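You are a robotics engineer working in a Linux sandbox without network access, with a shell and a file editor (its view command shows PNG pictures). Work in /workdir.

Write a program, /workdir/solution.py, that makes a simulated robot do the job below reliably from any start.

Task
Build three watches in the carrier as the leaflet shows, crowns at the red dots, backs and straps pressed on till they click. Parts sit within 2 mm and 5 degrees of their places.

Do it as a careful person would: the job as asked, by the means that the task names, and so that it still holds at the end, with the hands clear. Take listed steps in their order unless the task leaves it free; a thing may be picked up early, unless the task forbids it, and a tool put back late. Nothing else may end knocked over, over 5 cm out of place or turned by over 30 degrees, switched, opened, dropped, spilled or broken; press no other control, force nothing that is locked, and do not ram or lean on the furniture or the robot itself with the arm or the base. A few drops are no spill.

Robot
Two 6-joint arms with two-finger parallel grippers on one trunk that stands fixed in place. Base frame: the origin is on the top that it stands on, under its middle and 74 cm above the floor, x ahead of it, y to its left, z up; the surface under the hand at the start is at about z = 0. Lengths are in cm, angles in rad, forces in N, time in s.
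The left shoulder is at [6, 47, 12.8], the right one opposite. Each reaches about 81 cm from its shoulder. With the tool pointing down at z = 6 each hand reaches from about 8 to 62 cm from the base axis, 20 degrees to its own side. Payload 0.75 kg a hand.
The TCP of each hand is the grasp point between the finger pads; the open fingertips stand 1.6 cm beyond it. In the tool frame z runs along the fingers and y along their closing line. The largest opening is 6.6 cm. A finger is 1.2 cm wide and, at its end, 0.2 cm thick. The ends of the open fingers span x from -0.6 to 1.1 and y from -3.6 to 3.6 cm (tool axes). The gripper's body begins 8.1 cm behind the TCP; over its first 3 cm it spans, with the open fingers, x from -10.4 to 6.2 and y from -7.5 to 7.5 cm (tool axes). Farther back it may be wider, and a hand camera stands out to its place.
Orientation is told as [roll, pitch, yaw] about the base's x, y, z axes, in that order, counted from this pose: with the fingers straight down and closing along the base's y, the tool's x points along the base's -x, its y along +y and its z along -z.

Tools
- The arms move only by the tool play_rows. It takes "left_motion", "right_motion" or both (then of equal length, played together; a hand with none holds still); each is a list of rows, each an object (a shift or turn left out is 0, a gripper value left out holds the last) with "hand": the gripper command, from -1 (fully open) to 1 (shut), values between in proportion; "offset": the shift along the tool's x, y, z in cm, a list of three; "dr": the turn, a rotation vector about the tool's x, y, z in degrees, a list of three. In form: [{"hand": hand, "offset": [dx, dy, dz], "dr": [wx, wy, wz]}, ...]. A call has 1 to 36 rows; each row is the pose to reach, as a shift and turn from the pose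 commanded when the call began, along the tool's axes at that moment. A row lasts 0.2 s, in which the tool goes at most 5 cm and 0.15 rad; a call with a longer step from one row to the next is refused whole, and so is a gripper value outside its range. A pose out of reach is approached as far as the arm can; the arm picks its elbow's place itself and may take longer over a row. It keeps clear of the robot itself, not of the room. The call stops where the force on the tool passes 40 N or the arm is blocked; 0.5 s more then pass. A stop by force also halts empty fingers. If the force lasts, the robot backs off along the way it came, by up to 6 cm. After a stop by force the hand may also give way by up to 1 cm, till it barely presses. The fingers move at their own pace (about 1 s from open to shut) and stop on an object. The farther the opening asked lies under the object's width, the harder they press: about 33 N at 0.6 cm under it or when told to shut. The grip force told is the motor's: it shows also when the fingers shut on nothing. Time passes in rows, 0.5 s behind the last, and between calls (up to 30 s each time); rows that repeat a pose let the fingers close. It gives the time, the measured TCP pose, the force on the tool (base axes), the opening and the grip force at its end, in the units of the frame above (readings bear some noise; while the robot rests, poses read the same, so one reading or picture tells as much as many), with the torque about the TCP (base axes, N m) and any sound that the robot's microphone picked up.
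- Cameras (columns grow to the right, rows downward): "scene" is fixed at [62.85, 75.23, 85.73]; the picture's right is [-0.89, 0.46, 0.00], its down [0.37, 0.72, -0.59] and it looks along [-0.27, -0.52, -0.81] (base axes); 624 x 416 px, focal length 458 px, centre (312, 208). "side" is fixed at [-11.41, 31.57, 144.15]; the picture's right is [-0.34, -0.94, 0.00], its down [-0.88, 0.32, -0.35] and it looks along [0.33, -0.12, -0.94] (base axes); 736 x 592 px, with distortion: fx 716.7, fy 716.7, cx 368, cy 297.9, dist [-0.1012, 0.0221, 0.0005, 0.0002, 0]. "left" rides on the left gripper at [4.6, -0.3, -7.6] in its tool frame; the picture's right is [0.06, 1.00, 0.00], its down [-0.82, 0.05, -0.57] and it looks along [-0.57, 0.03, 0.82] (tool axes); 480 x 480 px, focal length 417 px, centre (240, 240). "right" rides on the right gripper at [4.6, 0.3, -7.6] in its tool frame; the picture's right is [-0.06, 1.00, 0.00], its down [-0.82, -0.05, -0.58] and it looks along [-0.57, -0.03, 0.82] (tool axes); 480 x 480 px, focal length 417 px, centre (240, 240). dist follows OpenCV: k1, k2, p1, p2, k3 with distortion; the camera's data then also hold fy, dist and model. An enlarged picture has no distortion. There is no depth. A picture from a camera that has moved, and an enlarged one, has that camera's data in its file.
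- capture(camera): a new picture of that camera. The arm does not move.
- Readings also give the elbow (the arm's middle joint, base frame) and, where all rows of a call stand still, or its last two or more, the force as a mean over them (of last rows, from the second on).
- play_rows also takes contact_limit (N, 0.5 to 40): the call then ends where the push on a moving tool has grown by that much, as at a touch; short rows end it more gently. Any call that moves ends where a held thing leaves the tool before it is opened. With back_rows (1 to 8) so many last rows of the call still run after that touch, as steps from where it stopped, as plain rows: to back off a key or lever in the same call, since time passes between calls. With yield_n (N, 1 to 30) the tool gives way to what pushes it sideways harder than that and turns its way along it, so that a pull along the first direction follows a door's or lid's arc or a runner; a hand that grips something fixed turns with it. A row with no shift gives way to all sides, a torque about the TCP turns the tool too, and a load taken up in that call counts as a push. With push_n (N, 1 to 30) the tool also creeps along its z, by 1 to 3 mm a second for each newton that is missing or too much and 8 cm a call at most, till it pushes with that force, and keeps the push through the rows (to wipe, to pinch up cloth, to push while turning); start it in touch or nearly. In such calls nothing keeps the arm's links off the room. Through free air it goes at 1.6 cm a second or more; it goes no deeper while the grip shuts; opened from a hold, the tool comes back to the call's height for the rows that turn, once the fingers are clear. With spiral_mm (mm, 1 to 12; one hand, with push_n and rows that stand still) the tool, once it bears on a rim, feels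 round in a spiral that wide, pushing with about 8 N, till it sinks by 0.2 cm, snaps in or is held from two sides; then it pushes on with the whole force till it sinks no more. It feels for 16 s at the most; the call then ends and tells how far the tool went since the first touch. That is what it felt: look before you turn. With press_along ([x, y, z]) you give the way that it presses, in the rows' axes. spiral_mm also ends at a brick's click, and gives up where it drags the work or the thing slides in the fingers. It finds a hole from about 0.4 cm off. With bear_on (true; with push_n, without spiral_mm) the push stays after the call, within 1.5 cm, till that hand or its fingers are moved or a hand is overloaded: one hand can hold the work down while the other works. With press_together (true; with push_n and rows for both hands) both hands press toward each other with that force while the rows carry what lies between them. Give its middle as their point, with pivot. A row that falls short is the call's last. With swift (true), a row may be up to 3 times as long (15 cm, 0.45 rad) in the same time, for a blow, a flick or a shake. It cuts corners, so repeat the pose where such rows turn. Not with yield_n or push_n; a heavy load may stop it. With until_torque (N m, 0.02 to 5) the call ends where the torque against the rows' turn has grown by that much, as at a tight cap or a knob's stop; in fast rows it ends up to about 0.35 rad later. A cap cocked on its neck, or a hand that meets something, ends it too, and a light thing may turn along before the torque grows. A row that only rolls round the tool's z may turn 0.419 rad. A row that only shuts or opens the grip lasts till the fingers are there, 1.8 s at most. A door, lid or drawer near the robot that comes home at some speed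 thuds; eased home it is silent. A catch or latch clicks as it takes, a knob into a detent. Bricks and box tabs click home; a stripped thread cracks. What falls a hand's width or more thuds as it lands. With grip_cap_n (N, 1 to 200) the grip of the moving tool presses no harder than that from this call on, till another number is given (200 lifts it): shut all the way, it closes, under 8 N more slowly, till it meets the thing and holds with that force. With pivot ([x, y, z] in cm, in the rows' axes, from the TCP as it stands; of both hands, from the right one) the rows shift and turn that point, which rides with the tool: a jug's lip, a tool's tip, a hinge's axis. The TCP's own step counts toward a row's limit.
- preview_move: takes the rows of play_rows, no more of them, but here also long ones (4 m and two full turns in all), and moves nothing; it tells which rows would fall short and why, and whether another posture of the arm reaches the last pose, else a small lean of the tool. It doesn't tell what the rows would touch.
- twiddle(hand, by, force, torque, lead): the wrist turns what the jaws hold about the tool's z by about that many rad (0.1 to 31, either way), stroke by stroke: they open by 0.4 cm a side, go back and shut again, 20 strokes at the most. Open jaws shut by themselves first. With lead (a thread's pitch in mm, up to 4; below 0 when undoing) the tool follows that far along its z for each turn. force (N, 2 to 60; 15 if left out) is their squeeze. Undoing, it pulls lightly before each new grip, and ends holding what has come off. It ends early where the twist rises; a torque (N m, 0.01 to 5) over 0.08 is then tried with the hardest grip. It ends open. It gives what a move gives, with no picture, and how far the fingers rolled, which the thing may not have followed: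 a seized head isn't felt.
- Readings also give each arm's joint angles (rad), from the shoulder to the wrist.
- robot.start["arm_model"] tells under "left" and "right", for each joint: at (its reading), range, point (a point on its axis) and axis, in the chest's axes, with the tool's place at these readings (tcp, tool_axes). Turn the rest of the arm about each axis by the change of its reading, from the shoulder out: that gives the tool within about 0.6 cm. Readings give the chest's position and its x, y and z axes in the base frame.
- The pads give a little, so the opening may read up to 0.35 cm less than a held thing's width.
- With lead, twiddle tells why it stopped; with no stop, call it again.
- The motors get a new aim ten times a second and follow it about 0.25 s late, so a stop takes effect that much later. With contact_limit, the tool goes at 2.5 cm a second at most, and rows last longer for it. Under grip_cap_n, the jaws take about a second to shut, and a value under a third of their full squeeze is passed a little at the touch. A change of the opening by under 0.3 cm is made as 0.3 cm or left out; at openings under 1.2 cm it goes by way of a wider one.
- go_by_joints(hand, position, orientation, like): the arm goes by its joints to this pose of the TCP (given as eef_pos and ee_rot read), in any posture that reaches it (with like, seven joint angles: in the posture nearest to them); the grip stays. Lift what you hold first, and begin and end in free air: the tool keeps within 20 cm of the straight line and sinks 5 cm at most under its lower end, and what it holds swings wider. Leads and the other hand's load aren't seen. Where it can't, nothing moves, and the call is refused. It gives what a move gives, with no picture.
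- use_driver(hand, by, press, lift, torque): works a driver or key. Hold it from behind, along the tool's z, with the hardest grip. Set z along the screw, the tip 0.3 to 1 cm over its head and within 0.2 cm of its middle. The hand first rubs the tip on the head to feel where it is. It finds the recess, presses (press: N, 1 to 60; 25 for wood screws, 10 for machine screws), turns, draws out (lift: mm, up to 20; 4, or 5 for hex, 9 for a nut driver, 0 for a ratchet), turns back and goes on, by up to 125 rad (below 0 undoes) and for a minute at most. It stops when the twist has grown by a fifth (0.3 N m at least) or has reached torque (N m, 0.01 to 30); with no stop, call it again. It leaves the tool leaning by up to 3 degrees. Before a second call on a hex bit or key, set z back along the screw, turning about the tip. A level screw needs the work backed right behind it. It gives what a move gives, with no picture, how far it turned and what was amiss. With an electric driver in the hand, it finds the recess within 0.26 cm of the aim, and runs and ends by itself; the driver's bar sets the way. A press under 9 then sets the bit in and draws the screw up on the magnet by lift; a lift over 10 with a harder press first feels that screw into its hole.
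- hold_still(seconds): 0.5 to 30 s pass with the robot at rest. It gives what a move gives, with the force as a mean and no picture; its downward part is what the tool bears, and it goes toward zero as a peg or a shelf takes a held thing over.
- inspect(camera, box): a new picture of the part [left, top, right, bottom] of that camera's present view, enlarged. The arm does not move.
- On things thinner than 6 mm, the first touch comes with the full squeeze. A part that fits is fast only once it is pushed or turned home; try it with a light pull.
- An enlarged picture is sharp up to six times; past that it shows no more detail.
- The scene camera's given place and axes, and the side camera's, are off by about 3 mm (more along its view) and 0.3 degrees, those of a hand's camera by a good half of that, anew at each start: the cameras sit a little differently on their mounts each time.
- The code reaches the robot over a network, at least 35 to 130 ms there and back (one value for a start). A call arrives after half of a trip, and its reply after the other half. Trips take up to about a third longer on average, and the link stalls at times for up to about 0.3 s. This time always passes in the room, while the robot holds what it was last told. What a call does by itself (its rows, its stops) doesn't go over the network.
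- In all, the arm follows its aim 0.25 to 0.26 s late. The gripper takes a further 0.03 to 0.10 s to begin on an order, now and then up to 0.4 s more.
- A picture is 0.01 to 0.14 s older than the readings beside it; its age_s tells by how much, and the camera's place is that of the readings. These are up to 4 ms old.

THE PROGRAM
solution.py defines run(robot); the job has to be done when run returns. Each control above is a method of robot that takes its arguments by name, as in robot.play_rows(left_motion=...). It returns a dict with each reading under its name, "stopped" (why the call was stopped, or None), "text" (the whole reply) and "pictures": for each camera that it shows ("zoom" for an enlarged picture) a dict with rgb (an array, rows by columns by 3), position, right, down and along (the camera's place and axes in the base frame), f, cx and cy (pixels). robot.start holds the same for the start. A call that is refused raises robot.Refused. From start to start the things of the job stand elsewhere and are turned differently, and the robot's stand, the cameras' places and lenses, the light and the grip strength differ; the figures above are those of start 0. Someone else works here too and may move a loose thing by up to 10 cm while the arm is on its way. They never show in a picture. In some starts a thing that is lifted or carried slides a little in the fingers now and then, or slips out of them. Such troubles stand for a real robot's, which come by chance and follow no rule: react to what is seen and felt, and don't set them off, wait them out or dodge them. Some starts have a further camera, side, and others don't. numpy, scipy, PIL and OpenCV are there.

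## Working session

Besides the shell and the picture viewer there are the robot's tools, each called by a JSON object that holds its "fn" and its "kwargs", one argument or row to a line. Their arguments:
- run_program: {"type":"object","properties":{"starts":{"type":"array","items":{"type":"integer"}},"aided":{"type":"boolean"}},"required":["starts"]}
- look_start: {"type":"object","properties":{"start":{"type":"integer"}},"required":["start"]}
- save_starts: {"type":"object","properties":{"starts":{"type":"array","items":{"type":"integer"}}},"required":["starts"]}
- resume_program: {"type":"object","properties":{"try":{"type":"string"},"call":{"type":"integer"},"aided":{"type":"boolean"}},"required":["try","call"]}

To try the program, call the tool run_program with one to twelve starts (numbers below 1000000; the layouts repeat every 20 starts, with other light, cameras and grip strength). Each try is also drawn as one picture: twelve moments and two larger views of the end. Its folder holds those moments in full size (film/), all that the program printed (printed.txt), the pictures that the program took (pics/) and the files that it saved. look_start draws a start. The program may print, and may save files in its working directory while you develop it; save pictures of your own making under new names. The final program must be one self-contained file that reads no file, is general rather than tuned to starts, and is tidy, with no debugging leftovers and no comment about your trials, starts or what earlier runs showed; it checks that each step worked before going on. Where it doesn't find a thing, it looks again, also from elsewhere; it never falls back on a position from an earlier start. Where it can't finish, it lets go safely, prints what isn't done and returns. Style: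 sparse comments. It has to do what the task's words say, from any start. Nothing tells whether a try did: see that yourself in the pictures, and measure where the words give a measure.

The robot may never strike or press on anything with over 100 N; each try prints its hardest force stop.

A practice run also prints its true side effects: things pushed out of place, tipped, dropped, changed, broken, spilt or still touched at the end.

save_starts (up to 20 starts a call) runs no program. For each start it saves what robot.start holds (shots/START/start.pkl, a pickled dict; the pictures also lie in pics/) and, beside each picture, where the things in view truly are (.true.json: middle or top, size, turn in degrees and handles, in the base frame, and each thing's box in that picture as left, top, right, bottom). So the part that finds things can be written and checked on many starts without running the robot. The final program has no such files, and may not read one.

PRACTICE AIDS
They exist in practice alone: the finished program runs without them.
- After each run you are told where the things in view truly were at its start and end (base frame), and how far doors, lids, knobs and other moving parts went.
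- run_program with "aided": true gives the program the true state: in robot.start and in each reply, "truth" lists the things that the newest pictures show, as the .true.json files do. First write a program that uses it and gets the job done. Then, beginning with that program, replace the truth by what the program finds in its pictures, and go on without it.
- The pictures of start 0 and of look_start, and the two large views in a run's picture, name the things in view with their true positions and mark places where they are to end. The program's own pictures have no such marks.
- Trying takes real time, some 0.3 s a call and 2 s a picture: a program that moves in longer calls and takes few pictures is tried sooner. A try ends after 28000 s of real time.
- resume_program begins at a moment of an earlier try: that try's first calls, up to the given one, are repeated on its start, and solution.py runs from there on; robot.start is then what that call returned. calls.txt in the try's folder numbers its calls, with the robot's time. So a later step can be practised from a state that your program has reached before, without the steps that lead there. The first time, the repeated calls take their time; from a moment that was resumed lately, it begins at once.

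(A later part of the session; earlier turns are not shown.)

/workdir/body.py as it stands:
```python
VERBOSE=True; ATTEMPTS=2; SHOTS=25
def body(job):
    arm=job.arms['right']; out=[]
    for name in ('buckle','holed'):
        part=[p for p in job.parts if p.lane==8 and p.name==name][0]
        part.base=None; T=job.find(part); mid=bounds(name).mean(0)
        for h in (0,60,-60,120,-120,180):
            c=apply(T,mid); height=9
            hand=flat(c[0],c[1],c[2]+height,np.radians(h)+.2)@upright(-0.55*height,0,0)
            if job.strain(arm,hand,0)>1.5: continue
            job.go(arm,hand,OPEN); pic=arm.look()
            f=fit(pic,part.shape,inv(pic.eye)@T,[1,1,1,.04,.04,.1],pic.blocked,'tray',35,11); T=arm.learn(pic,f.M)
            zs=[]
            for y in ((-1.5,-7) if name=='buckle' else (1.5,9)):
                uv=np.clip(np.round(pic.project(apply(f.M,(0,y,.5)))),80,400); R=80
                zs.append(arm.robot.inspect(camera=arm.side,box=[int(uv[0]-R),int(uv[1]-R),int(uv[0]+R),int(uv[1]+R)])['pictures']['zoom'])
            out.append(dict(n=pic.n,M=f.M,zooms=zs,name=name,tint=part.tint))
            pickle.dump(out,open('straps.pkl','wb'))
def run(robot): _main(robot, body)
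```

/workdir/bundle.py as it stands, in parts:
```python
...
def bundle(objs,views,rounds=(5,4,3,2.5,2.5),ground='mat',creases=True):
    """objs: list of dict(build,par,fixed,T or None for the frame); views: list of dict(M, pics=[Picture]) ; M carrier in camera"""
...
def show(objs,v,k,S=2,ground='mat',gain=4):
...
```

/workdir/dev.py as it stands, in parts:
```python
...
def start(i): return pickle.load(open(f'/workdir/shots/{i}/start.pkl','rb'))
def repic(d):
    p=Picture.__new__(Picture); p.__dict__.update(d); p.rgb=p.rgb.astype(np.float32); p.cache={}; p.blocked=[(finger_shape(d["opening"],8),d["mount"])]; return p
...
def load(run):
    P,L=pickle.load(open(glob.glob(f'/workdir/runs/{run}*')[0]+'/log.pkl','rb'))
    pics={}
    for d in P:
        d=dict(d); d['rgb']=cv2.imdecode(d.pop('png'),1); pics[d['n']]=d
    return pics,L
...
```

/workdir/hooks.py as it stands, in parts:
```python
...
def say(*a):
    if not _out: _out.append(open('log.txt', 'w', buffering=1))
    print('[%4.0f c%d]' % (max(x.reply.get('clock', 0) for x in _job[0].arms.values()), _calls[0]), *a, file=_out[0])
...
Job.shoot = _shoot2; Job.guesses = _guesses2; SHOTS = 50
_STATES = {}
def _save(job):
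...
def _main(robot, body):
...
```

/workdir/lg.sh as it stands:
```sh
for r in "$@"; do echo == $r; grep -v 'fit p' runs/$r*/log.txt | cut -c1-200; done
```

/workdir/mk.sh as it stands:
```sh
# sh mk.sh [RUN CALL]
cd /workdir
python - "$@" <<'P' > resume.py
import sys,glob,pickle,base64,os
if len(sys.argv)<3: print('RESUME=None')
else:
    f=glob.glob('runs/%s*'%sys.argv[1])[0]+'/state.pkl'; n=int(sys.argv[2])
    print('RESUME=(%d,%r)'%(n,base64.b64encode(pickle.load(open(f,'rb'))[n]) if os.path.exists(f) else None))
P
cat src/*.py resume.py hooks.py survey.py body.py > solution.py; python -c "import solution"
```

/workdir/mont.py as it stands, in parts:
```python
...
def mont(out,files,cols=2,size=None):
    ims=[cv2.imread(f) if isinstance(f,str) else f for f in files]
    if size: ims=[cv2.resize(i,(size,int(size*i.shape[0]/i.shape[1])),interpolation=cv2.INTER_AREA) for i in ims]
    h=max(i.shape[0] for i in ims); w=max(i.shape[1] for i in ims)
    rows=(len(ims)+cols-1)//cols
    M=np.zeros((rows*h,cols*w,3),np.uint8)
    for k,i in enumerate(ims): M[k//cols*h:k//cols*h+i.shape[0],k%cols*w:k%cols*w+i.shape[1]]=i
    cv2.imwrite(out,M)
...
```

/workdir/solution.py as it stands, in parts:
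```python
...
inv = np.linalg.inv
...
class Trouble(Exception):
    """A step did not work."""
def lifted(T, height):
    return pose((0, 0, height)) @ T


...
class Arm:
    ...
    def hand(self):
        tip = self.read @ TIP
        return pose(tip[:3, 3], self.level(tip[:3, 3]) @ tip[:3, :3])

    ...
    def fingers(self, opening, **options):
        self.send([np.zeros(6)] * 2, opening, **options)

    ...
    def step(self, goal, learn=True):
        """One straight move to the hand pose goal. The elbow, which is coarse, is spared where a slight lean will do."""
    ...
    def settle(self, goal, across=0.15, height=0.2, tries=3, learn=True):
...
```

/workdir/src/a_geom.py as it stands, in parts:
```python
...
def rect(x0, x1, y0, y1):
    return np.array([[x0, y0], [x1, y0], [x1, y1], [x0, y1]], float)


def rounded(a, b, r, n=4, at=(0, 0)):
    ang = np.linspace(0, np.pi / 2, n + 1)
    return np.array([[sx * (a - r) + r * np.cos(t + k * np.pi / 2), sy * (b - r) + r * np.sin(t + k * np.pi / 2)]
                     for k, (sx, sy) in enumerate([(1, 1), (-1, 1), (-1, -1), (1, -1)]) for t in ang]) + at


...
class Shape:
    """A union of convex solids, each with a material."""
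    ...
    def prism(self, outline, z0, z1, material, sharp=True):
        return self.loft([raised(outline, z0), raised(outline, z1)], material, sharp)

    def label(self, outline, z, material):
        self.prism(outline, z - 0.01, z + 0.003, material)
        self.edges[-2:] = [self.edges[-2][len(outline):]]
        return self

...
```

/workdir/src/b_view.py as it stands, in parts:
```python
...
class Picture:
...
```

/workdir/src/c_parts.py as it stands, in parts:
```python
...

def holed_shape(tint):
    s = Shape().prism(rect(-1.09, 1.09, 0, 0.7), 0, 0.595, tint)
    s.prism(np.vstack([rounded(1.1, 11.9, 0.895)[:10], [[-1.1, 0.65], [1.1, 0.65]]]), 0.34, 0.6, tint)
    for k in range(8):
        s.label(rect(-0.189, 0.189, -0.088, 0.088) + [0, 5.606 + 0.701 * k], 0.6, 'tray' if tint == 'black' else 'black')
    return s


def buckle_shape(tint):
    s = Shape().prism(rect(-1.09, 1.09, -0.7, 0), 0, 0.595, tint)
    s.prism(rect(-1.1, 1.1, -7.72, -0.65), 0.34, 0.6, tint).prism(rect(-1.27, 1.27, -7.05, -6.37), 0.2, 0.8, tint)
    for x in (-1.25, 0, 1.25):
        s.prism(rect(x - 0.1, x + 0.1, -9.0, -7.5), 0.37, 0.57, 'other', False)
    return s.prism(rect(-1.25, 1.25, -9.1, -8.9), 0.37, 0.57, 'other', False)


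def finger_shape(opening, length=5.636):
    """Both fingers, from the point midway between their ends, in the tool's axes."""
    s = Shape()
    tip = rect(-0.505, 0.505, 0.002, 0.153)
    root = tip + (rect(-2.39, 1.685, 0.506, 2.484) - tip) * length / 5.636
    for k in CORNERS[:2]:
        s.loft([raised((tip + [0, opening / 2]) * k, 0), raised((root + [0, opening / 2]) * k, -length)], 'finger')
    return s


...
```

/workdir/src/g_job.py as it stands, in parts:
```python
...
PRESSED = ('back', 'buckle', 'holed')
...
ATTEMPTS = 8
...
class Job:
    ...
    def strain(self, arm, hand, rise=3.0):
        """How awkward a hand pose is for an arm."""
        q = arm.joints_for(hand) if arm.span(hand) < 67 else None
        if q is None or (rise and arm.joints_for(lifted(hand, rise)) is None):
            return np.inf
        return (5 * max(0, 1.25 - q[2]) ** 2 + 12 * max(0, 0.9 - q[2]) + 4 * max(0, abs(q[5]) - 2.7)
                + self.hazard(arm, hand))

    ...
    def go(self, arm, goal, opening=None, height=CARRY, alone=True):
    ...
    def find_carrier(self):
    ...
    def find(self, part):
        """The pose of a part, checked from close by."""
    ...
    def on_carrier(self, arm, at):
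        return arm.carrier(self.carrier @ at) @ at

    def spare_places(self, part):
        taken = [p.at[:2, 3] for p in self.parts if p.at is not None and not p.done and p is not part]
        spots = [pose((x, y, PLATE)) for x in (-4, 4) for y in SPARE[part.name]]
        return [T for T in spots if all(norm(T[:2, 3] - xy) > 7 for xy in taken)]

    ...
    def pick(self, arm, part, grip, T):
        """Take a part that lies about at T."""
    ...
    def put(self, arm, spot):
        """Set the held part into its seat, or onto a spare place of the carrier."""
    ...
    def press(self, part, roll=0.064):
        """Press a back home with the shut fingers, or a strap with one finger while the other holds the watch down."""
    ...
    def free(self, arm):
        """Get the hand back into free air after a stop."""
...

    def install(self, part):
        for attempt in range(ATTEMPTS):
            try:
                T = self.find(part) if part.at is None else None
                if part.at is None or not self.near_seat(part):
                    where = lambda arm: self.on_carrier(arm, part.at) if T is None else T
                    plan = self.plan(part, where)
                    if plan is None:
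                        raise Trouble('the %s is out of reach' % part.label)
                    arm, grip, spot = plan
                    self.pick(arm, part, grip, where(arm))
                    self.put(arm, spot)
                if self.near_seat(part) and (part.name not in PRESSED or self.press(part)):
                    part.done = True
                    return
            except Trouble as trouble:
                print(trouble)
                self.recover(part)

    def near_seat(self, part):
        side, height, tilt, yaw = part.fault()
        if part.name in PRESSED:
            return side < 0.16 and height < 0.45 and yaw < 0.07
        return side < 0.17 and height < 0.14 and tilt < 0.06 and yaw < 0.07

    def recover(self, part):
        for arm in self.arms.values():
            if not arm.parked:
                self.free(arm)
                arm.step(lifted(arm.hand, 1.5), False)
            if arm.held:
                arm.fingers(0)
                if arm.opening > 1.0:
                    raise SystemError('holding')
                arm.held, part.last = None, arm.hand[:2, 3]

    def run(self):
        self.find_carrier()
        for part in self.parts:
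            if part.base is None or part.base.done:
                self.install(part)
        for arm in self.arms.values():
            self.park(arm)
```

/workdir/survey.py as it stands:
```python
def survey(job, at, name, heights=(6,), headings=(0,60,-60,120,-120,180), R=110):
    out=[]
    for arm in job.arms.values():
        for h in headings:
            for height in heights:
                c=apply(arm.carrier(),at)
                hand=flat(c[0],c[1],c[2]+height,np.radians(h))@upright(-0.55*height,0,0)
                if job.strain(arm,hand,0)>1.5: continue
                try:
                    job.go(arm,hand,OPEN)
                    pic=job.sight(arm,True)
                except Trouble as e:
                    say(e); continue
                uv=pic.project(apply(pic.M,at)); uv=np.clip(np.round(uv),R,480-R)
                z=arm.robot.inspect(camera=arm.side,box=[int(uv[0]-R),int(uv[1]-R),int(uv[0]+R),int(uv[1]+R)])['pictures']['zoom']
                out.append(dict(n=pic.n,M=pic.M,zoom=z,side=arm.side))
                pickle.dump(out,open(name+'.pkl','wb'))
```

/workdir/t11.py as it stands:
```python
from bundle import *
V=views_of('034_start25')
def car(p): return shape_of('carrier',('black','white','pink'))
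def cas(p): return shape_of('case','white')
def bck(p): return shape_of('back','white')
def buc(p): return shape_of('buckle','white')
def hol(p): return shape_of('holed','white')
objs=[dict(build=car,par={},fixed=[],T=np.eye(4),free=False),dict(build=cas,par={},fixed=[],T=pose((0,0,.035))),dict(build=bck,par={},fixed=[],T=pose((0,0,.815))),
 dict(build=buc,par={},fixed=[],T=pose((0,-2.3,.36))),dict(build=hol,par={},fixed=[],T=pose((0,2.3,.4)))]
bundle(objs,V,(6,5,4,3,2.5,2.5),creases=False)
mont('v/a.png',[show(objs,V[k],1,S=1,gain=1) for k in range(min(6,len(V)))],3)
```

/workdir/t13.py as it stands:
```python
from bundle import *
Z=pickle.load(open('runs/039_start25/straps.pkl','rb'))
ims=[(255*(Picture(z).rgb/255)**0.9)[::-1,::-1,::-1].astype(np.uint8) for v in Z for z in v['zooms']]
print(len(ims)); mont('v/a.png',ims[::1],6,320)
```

{"fn": "resume_program", "kwargs": {
  "try": "033_start25",
  "call": 250,
  "aided": true
}}

```text
start 25: the program ran to its end; ended at 470 s after 63 calls; force stops 0; side effects: none; picture: runs/039_start25/film.png
truly, at the start (base frame, cm): black watch case middle [30.9, 50.4, 0.5], turned 108.0 degrees; framed main board middle [41.9, 35.4, 1.5], turned -82.0 degrees; silver watch cell middle [34.4, 34.3, 1.5], turned -82.0 degrees; white watch case middle [26.1, 21.3, 0.5], turned 179.0 degrees; framed main board middle [42.9, 27.9, 1.5], turned -82.0 degrees; silver watch cell middle [35.4, 26.9, 1.5], turned -82.0 degrees; pink watch case middle [21.3, 33.3, 0.5], turned -114.0 degrees; framed main board middle [44.0, 20.5, 1.5], turned -82.0 degrees; silver watch cell middle [36.4, 19.5, 1.5], turned -82.0 degrees; black back cover middle [23.1, -43.4, 1.6], turned -78.0 degrees; black buckle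 strap middle [35.0, -40.3, 1.4], turned -78.0 degrees; black holed strap middle [37.2, -44.5, 1.3], turned -78.0 degrees; white back cover middle [20.0, -28.7, 1.6], turned -78.0 degrees; white buckle strap middle [31.2, -22.3, 1.4], turned -78.0 degrees; white holed strap middle [33.4, -26.5, 1.3], turned -78.0 degrees; pink back cover middle [21.6, -36.1, 1.6], turned -78.0 degrees
truly, at the end (base frame, cm): black watch case middle [30.9, 50.4, 0.5], turned 108.0 degrees; framed main board middle [41.9, 35.4, 1.5], turned -82.0 degrees; silver watch cell middle [34.4, 34.3, 1.5], turned -82.0 degrees; white watch case middle [30.0, -0.1, 1.9], turned -90.0 degrees; silver watch cell middle [35.4, 26.9, 1.5], turned -82.0 degrees; pink watch case middle [21.3, 33.3, 0.5], turned -114.0 degrees; framed main board middle [44.0, 20.5, 1.5], turned -82.0 degrees; black back cover middle [23.1, -43.4, 1.6], turned -78.0 degrees; black buckle strap middle [35.0, -40.3, 1.4], turned -78.0 degrees; black holed strap middle [37.2, -44.5, 1.3], turned -78.0 degrees; white back cover middle [30.0, 0.0, 2.6], turned -90.0 degrees; white buckle strap middle [23.1, 0.0, 2.2], turned -91.0 degrees; white holed strap middle [38.3, -0.1, 2.1], turned -90.0 degrees; pink back cover middle [21.6, -36.1, 1.6], turned -78.0 degrees; pink buckle strap middle [33.1, -31.3, 1.4], turned -78.0 degrees; pink holed strap middle [35.3, -35.5, 1.3], turned -78.0 degrees
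real 69.85752701759338
```

```bash
cd /workdir && sh lg.sh 039; sed -i 's/038/039/' t13.py; python t13.py
```

```text
== 039
[ 358 c255]   guess [ 38.9  -31.49   1.01 -78.6 ]
[ 362 c257] FOUND buckle strap of the pink watch [ 37.8  -30.94   0.94 -78.67] p2
[ 412 c284]   guess [ 29.82 -37.29   0.7  -78.42]
[ 420 c286] FOUND holed strap of the pink watch [ 29.65 -37.14   0.99 -78.6 ] p9
24
```

View /workdir/v/a.png

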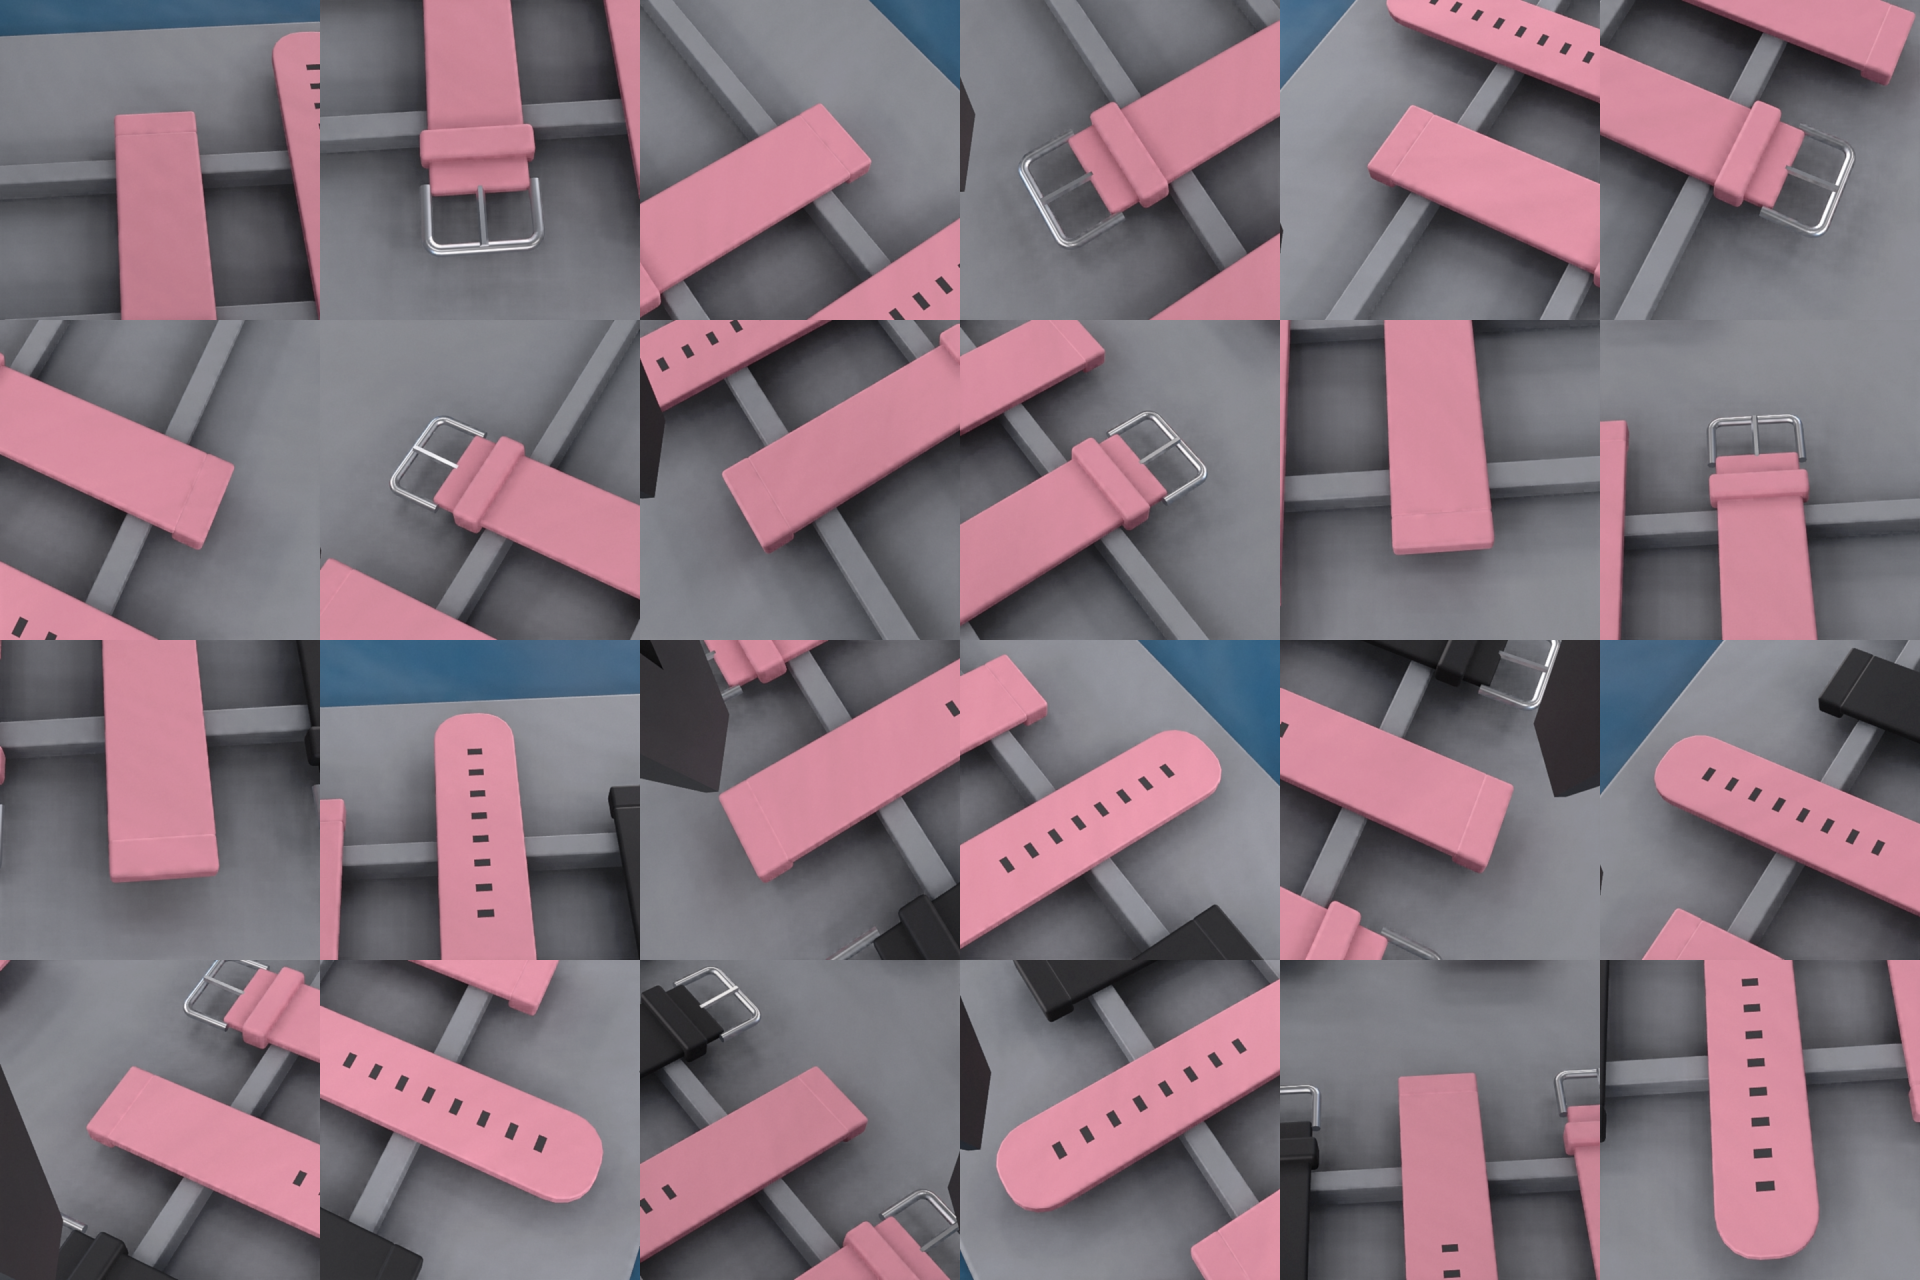

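```bash
cd /workdir && cat > t13.py <<'E'
from bundle import *
Z=pickle.load(open('runs/039_start25/straps.pkl','rb')); pics,L=load('039')
def views(name):
    V=[]
    for z in Z:
        if z['name']==name:
            p=repic(pics[z['n']]); qs=[Picture(q) for q in z['zooms']]
            for q in qs: q.blocked=p.blocked
            V.append(dict(M=z['M'],pics=[p]+qs))
    return V
def holed(p,tint='pink'):
    s = Shape().prism(rect(-p.w, p.w, p.y0, p.hl), p.z0, p.zt, tint)
    s.prism(np.vstack([rounded(p.a, p.L, p.r)[:10], [[-p.a, 0.6], [p.a, 0.6]]]), p.zb, 0.6, tint)
    for k in range(8):
        s.label(rect(-p.ha, p.ha, -p.hb, p.hb) + [0, p.h0 + p.hp * k], 0.6, 'black')
    return s
def buckle(p,tint='pink'):
    s = Shape().prism(rect(-p.w, p.w, -p.hl, -p.y0), p.z0, p.zt, tint)
    s.prism(rect(-p.a, p.a, -p.L, -0.6), p.zb, 0.6, tint).prism(rect(-p.ka, p.ka, -p.k1, -p.k0), p.kz0, p.kz1, tint)
    for x in (-1.25, 0, 1.25):
        s.prism(rect(x - 0.1, x + 0.1, -9.0, -7.5), 0.37, 0.57, 'other', False)
    return s.prism(rect(-1.25, 1.25, -9.1, -8.9), 0.37, 0.57, 'other', False)
Vh=views('holed'); Vb=views('buckle')
oh=[dict(build=holed,par=dict(w=1.09,y0=0,hl=.7,z0=0,zt=.595,a=1.1,L=11.9,r=.895,zb=.34,ha=.189,hb=.088,h0=5.606,hp=.7),fixed=['hp','h0'],T=np.eye(4),free=False)]
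bundle(oh,Vh,(6,5,4,3,2.5,2.5),ground='tray',creases=False)
ob=[dict(build=buckle,par=dict(w=1.09,y0=0,hl=.7,z0=0,zt=.595,a=1.1,L=7.72,zb=.34,ka=1.27,k0=6.37,k1=7.05,kz0=.2,kz1=.8),fixed=['y0','a'],T=np.eye(4),free=False)]
bundle(ob,Vb,(6,5,4,3,2.5,2.5),ground='tray',creases=False)
mont('v/a.png',[show(ob,Vb[k],j,S=1,gain=2,ground='tray') for k in (0,1,3) for j in (1,2)]+[show(oh,Vh[k],j,S=1,gain=2,ground='tray') for k in (0,1,3) for j in (1,2)],4)
E
python t13.py
```

```text
{(0, False): (0.18, 0.99), (0, True): (0.11, 1.0)}
holed [0. 0. 0.] [0. 0. 0.] w=1.083 y0=0.056 hl=0.773? z0=0.069? zt=0.604 a=1.091 L=11.900 r=0.899 zb=0.267 ha=0.201 hb=0.100
{(0, False): (0.2, 0.92), (0, True): (0.11, 0.98)}
buckle [0. 0. 0.] [0. 0. 0.] w=1.090 hl=0.706? z0=0.101? zt=0.637? L=7.830? zb=0.354? ka=1.277 k0=6.449? k1=7.100? kz0=0.213? kz1=0.834
```

View /workdir/v/a.png

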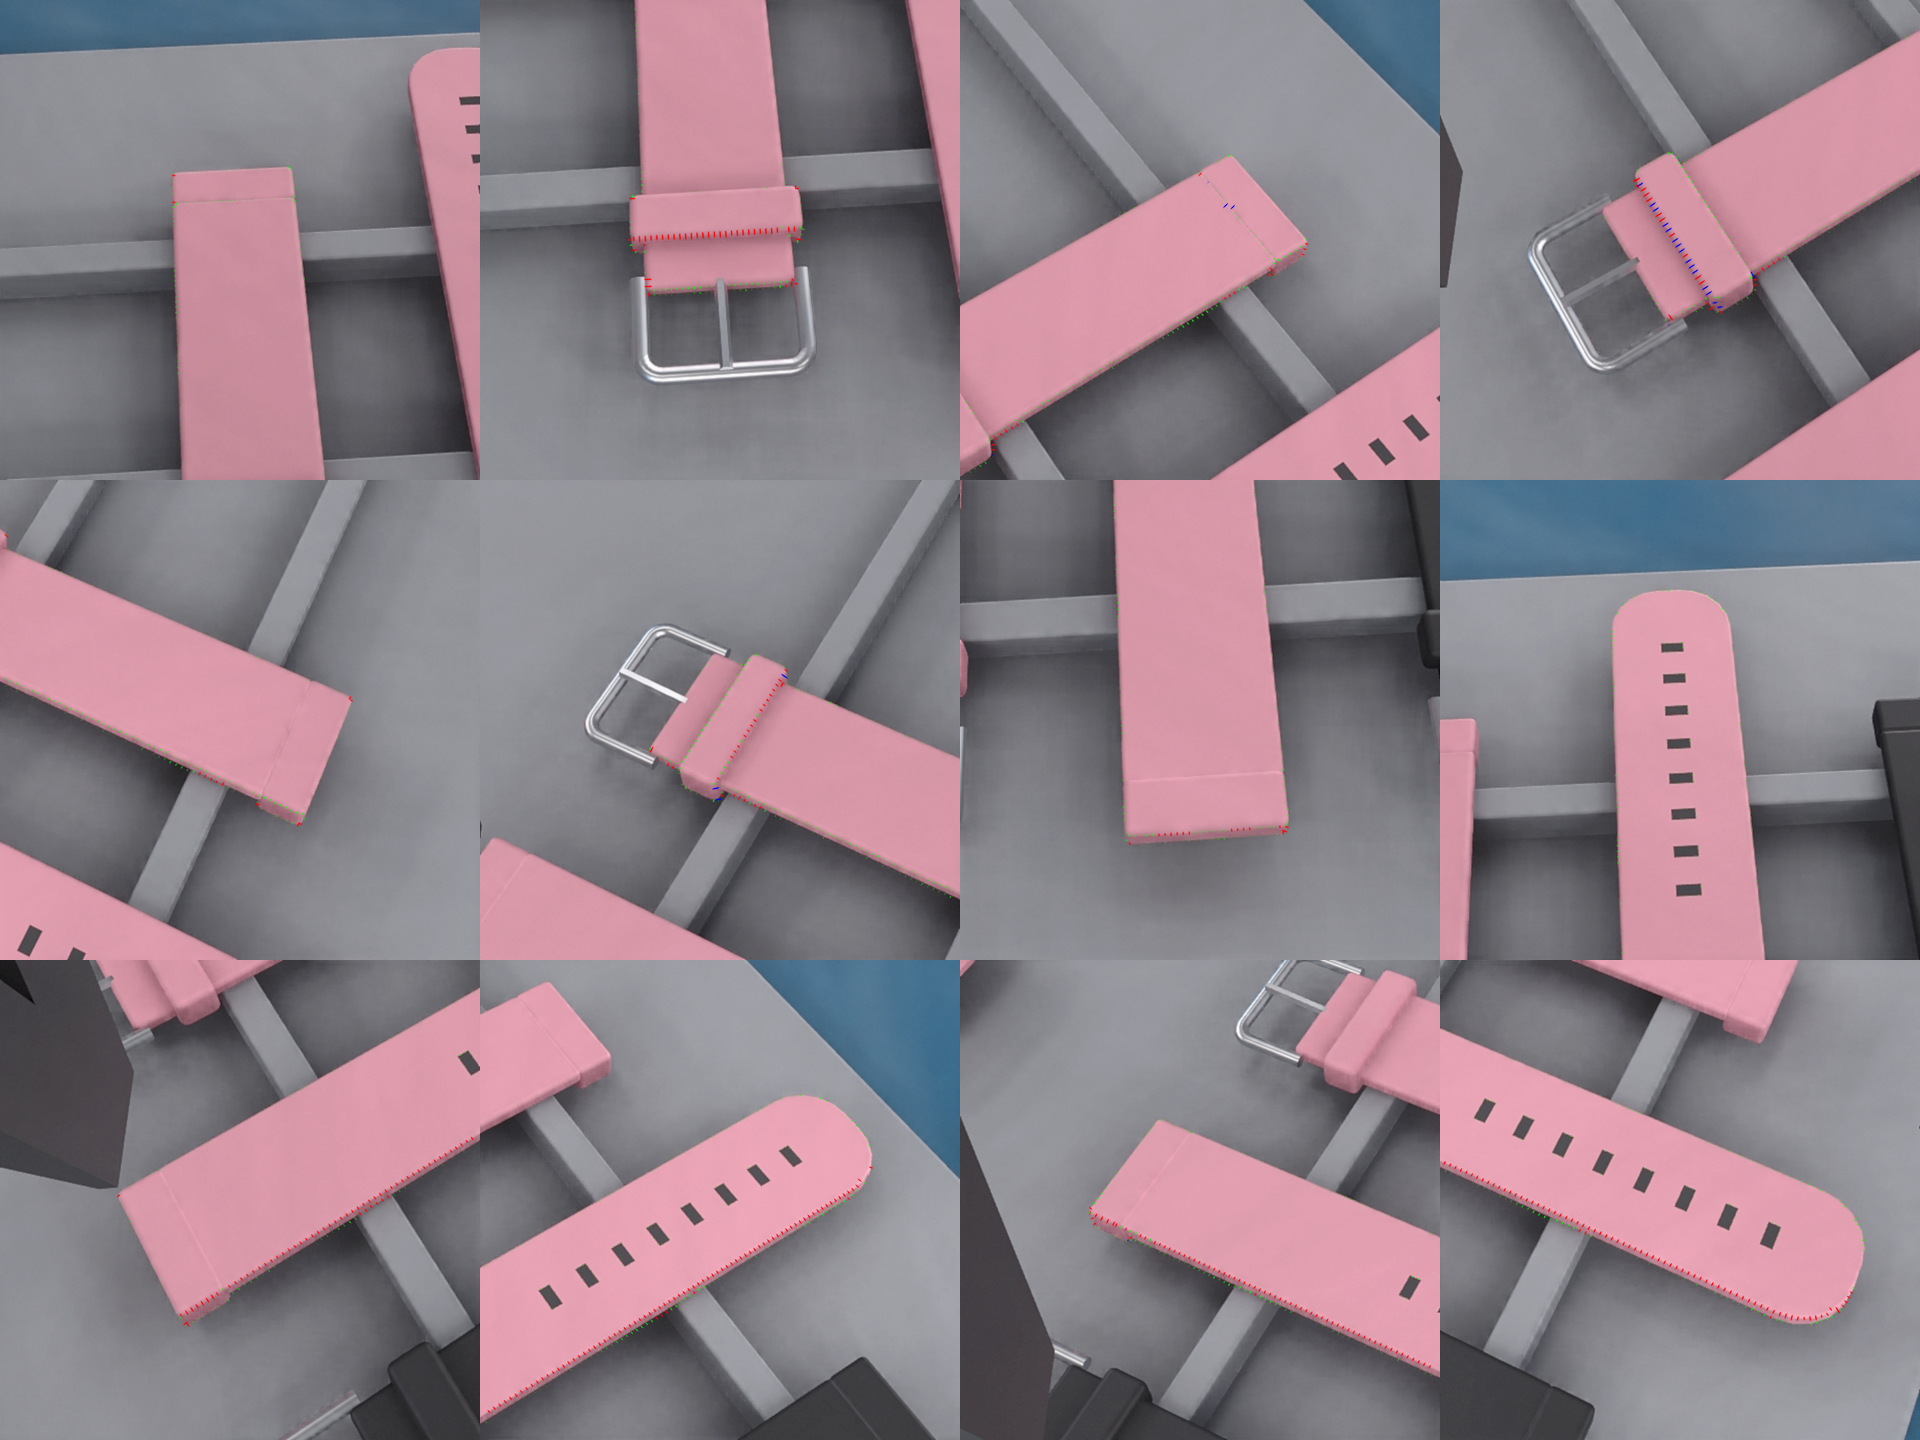

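```bash
cd /workdir && python - <<'E'
s=open('src/c_parts.py').read()
a=s.index("def holed_shape"); b=s.index("def finger_shape")
s=s[:a]+'''def holed_shape(tint):
    s = Shape().prism(rect(-1.083, 1.083, 0.025, 0.74), 0.07, 0.598, tint)
    s.prism(np.vstack([rounded(1.091, 11.87, 0.9)[:10], [[-1.091, 0.65], [1.091, 0.65]]]), 0.285, 0.6, tint)
    for k in range(8):
        s.label(rect(-0.2, 0.2, -0.1, 0.1) + [0, 5.575 + 0.7 * k], 0.6, 'tray' if tint == 'black' else 'black')
    return s


def buckle_shape(tint):
    s = Shape().prism(rect(-1.083, 1.083, -0.74, -0.025), 0.07, 0.598, tint)
    s.prism(rect(-1.091, 1.091, -7.83, -0.65), 0.31, 0.6, tint).prism(rect(-1.27, 1.27, -7.11, -6.46), 0.18, 0.8, tint)
    for x in (-1.25, 0, 1.25):
        s.prism(rect(x - 0.12, x + 0.12, -9.0, -7.5), 0.35, 0.6, 'other', False)
    return s.prism(rect(-1.25, 1.25, -9.15, -8.9), 0.35, 0.6, 'other', False)


'''+s[b:]
open('src/c_parts.py','w').write(s)
E
python t11.py
```

```text
{(0, False): (0.27, 0.94), (1, False): (0.26, 0.92), (2, False): (0.27, 1.0), (3, False): (0.26, 0.96), (4, False): (0.22, 0.97), (0, True): (0.25, 0.98), (1, True): (0.19, 0.96), (2, True): (0.32, 0.99), (3, True): (0.32, 0.96), (4, True): (0.33, 1.0)}
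car [0. 0. 0.] [0. 0. 0.] 
cas [ 0.014 -0.007  0.024] [0.   0.14 0.18] 
bck [ 0.014 -0.002  0.838] [-0.15 -0.21 -0.18] 
buc [ 0.043 -2.357  0.35 ] [-0.33 -1.44 -0.64] 
hol [0.028 2.319 0.495] [-0.81 -0.56 -0.42] 
```

```bash
cd /workdir && python - <<'E'
s=open('src/g_job.py').read()
a=s.index("    def install(self, part):"); b=s.index("    def near_seat(self, part):")
s=s[:a]+'''    def install(self, part):
        for attempt in range(ATTEMPTS):
            try:
                T = self.find(part) if part.at is None else None
                if part.at is None or not self.near_seat(part):
                    where = lambda arm: self.on_carrier(arm, part.at) if T is None else T
                    plan = self.plan(part, where)
                    if plan is None:
                        raise Trouble('the %s is out of reach' % part.label)
                    arm, grip, spot = plan
                    self.pick(arm, part, grip, where(arm))
                    self.put(arm, spot)
                if self.near_seat(part) and (part.name not in PRESSED or self.press(part)):
                    part.done = True
                    return
            except Trouble as trouble:
                print(trouble)
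                self.recover(part)

'''+s[b:]
a=s.index("    def recover(self, part):"); b=s.index("    def run(self):")
s=s[:a]+'''    def recover(self, part):
        for arm in self.arms.values():
            if not arm.parked:
                self.free(arm)
                arm.step(lifted(arm.hand, 1.5), False)
            if arm.held:
                arm.fingers(0)
                if arm.opening > 1.0:
                    spot = min(self.spare_places(part), key=lambda T: self.strain(arm, self.on_carrier(arm, T) @ inv(arm.grasp)))
                    goal = lifted(self.on_carrier(arm, spot), 0.4) @ inv(arm.grasp)
                    self.go(arm, lifted(goal, 1))
                    arm.settle(goal, 0.3, 0.2)
                    arm.fingers(arm.opening + 1)
                arm.held, part.last = None, arm.hand[:2, 3]

'''+s[b:]
open('src/g_job.py','w').write(s)
h=open('hooks.py').read()
h=h.replace("_STATES = {}","""_recover = Job.recover
def _truth(job, name=None):
    r = job.arms['left'].robot.r; seen = {}
    for cam in ('scene', 'side', 'left', 'right'):
        try: t = r.capture(camera=cam).get('truth') or []; _calls[0] += 1
        except Exception: continue
        for x in (t['things'] if isinstance(t, dict) and 'things' in t else t): seen[x['name'], tuple(x.get('centre', ()))] = x
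    key = {'holed': 'holed', 'buckle': 'buckle', 'back': 'back', 'case': 'case', 'board': 'board', 'cell': 'cell', None: ''}[name]
    return ['%s %s y%s t%s' % (x['name'].split()[0], x.get('centre'), x.get('yaw'), x.get('tilt')) for x in seen.values() if key in x['name']]
def _recover2(self, part):
    _recover(self, part)
    if TRUTH: say('  TRUTH', part.name, '; '.join(_truth(self, part.name)), 'last', part.last)
Job.recover = _recover2; TRUTH = False
_STATES = {}""")
open('hooks.py','w').write(h)
E
cat > body_main.py <<'E'
VERBOSE=True; ATTEMPTS=5; SHOTS=70; TRUTH=True
def body(job):
    job.find_carrier()
    for part in job.parts:
        if not part.done and (part.base is None or part.base.done): job.install(part)
    print('missing',[p.label for p in job.parts if not p.done])
def run(robot): _main(robot, body)
E
cp body_main.py body.py; sh mk.sh; python - <<'E'
import pickle
s=pickle.load(open('/workdir/shots/5/start.pkl','rb')); print(s.keys()); print(str(s.get('truth'))[:300])
E
grep -n "truth" /workdir/runs/*/printed.txt | head -3; grep -ln "truth" /workdir/runs/*/solution.py | head
```

```text
dict_keys(['stopped', 'text', 'clock', 'left_eef_pos', 'left_ee_rot', 'left_contact_force', 'left_ft_torque', 'left_opening', 'left_grip_force', 'left_joint angles', 'left_elbow', 'right_eef_pos', 'right_ee_rot', 'right_contact_force', 'right_ft_torque', 'right_opening', 'right_grip_force', 'right_joint angles', 'right_elbow', 'chest position', 'chest axes', 'pictures', 'arm_model'])
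None
/workdir/runs/003_start0/printed.txt:2:dict_keys(['stopped', 'text', 'clock', 'left_eef_pos', 'left_ee_rot', 'left_contact_force', 'left_ft_torque', 'left_opening', 'left_grip_force', 'left_joint angles', 'left_elbow', 'right_eef_pos', 'right_ee_rot', 'right_contact_force', 'right_ft_torque', 'right_opening', 'right_grip_force', 'right_joint angles', 'right_elbow', 'chest position', 'chest axes', 'truth', 'pictures', 'arm_model'])
/workdir/runs/022_start25/printed.txt:1:['stopped', 'text', 'clock', 'left_eef_pos', 'left_ee_rot', 'left_contact_force', 'left_ft_torque', 'left_opening', 'left_grip_force', 'left_joint angles', 'left_elbow', 'right_eef_pos', 'right_ee_rot', 'right_contact_force', 'right_ft_torque', 'right_opening', 'right_grip_force', 'right_joint angles', 'right_elbow', 'chest position', 'chest axes', 'taken', 'truth', 'pictures', 'arm_model']
/workdir/runs/022_start25/printed.txt:25:['stopped', 'text', 'clock', 'left_eef_pos', 'left_ee_rot', 'left_contact_force', 'left_mean force', 'left_ft_torque', 'left_opening', 'left_grip_force', 'left_joint angles', 'left_elbow', 'right_eef_pos', 'right_ee_rot', 'right_contact_force', 'right_mean force', 'right_ft_torque', 'right_opening', 'right_grip_force', 'right_joint angles', 'right_elbow', "left joints allow a turn about the tool's z of", 'chest position', 'chest axes', 'truth', 'pictures']
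/workdir/runs/003_start0/solution.py
/workdir/runs/004_start0/solution.py
/workdir/runs/005_start0/solution.py
/workdir/runs/006_start0/solution.py
/workdir/runs/007_start0/solution.py
/workdir/runs/008_start2/solution.py
```

```bash
cd /workdir && grep -n -A2 "truth" runs/003_start0/printed.txt | cut -c1-400 | head -12; grep -n "truth" runs/008_start2/solution.py | head
```

```text
2:dict_keys(['stopped', 'text', 'clock', 'left_eef_pos', 'left_ee_rot', 'left_contact_force', 'left_ft_torque', 'left_opening', 'left_grip_force', 'left_joint angles', 'left_elbow', 'right_eef_pos', 'right_ee_rot', 'right_contact_force', 'right_ft_torque', 'right_opening', 'right_grip_force', 'right_joint angles', 'right_elbow', 'chest position', 'chest axes', 'truth', 'pictures', 'arm_model'])
3-[{'name': 'black watch case', 'centre': [32.7, 29.3, 0.5], 'size': [4.2, 6.3, 1.0], 'yaw': -119.0, 'tilt': 0, 'foot_top_z': [0.0, 1.1]}, {'name': 'framed main board', 'centre': [49.9, 45.0, 1.5], 'size': [3.2, 3.9, 0.4], 'yaw': -85.0, 'tilt': 0, 'foot_top_z': [1.3, 1.7]}, {'name': 'silver watch cell', 'centre': [42.3, 44.3, 1.5], 'size': [2.1, 2.5, 0.4], 'yaw': -85.0, 'tilt': 0, 'foot_top_z': [1
4-3.12 times; it has an f, cx and cy of its own
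32:        s.log.append(dict(tag=tag,cam=cam,pic=p,read={k:v for k,v in s.last.items() if k not in('pictures','text')},truth=r.get('truth')))
```

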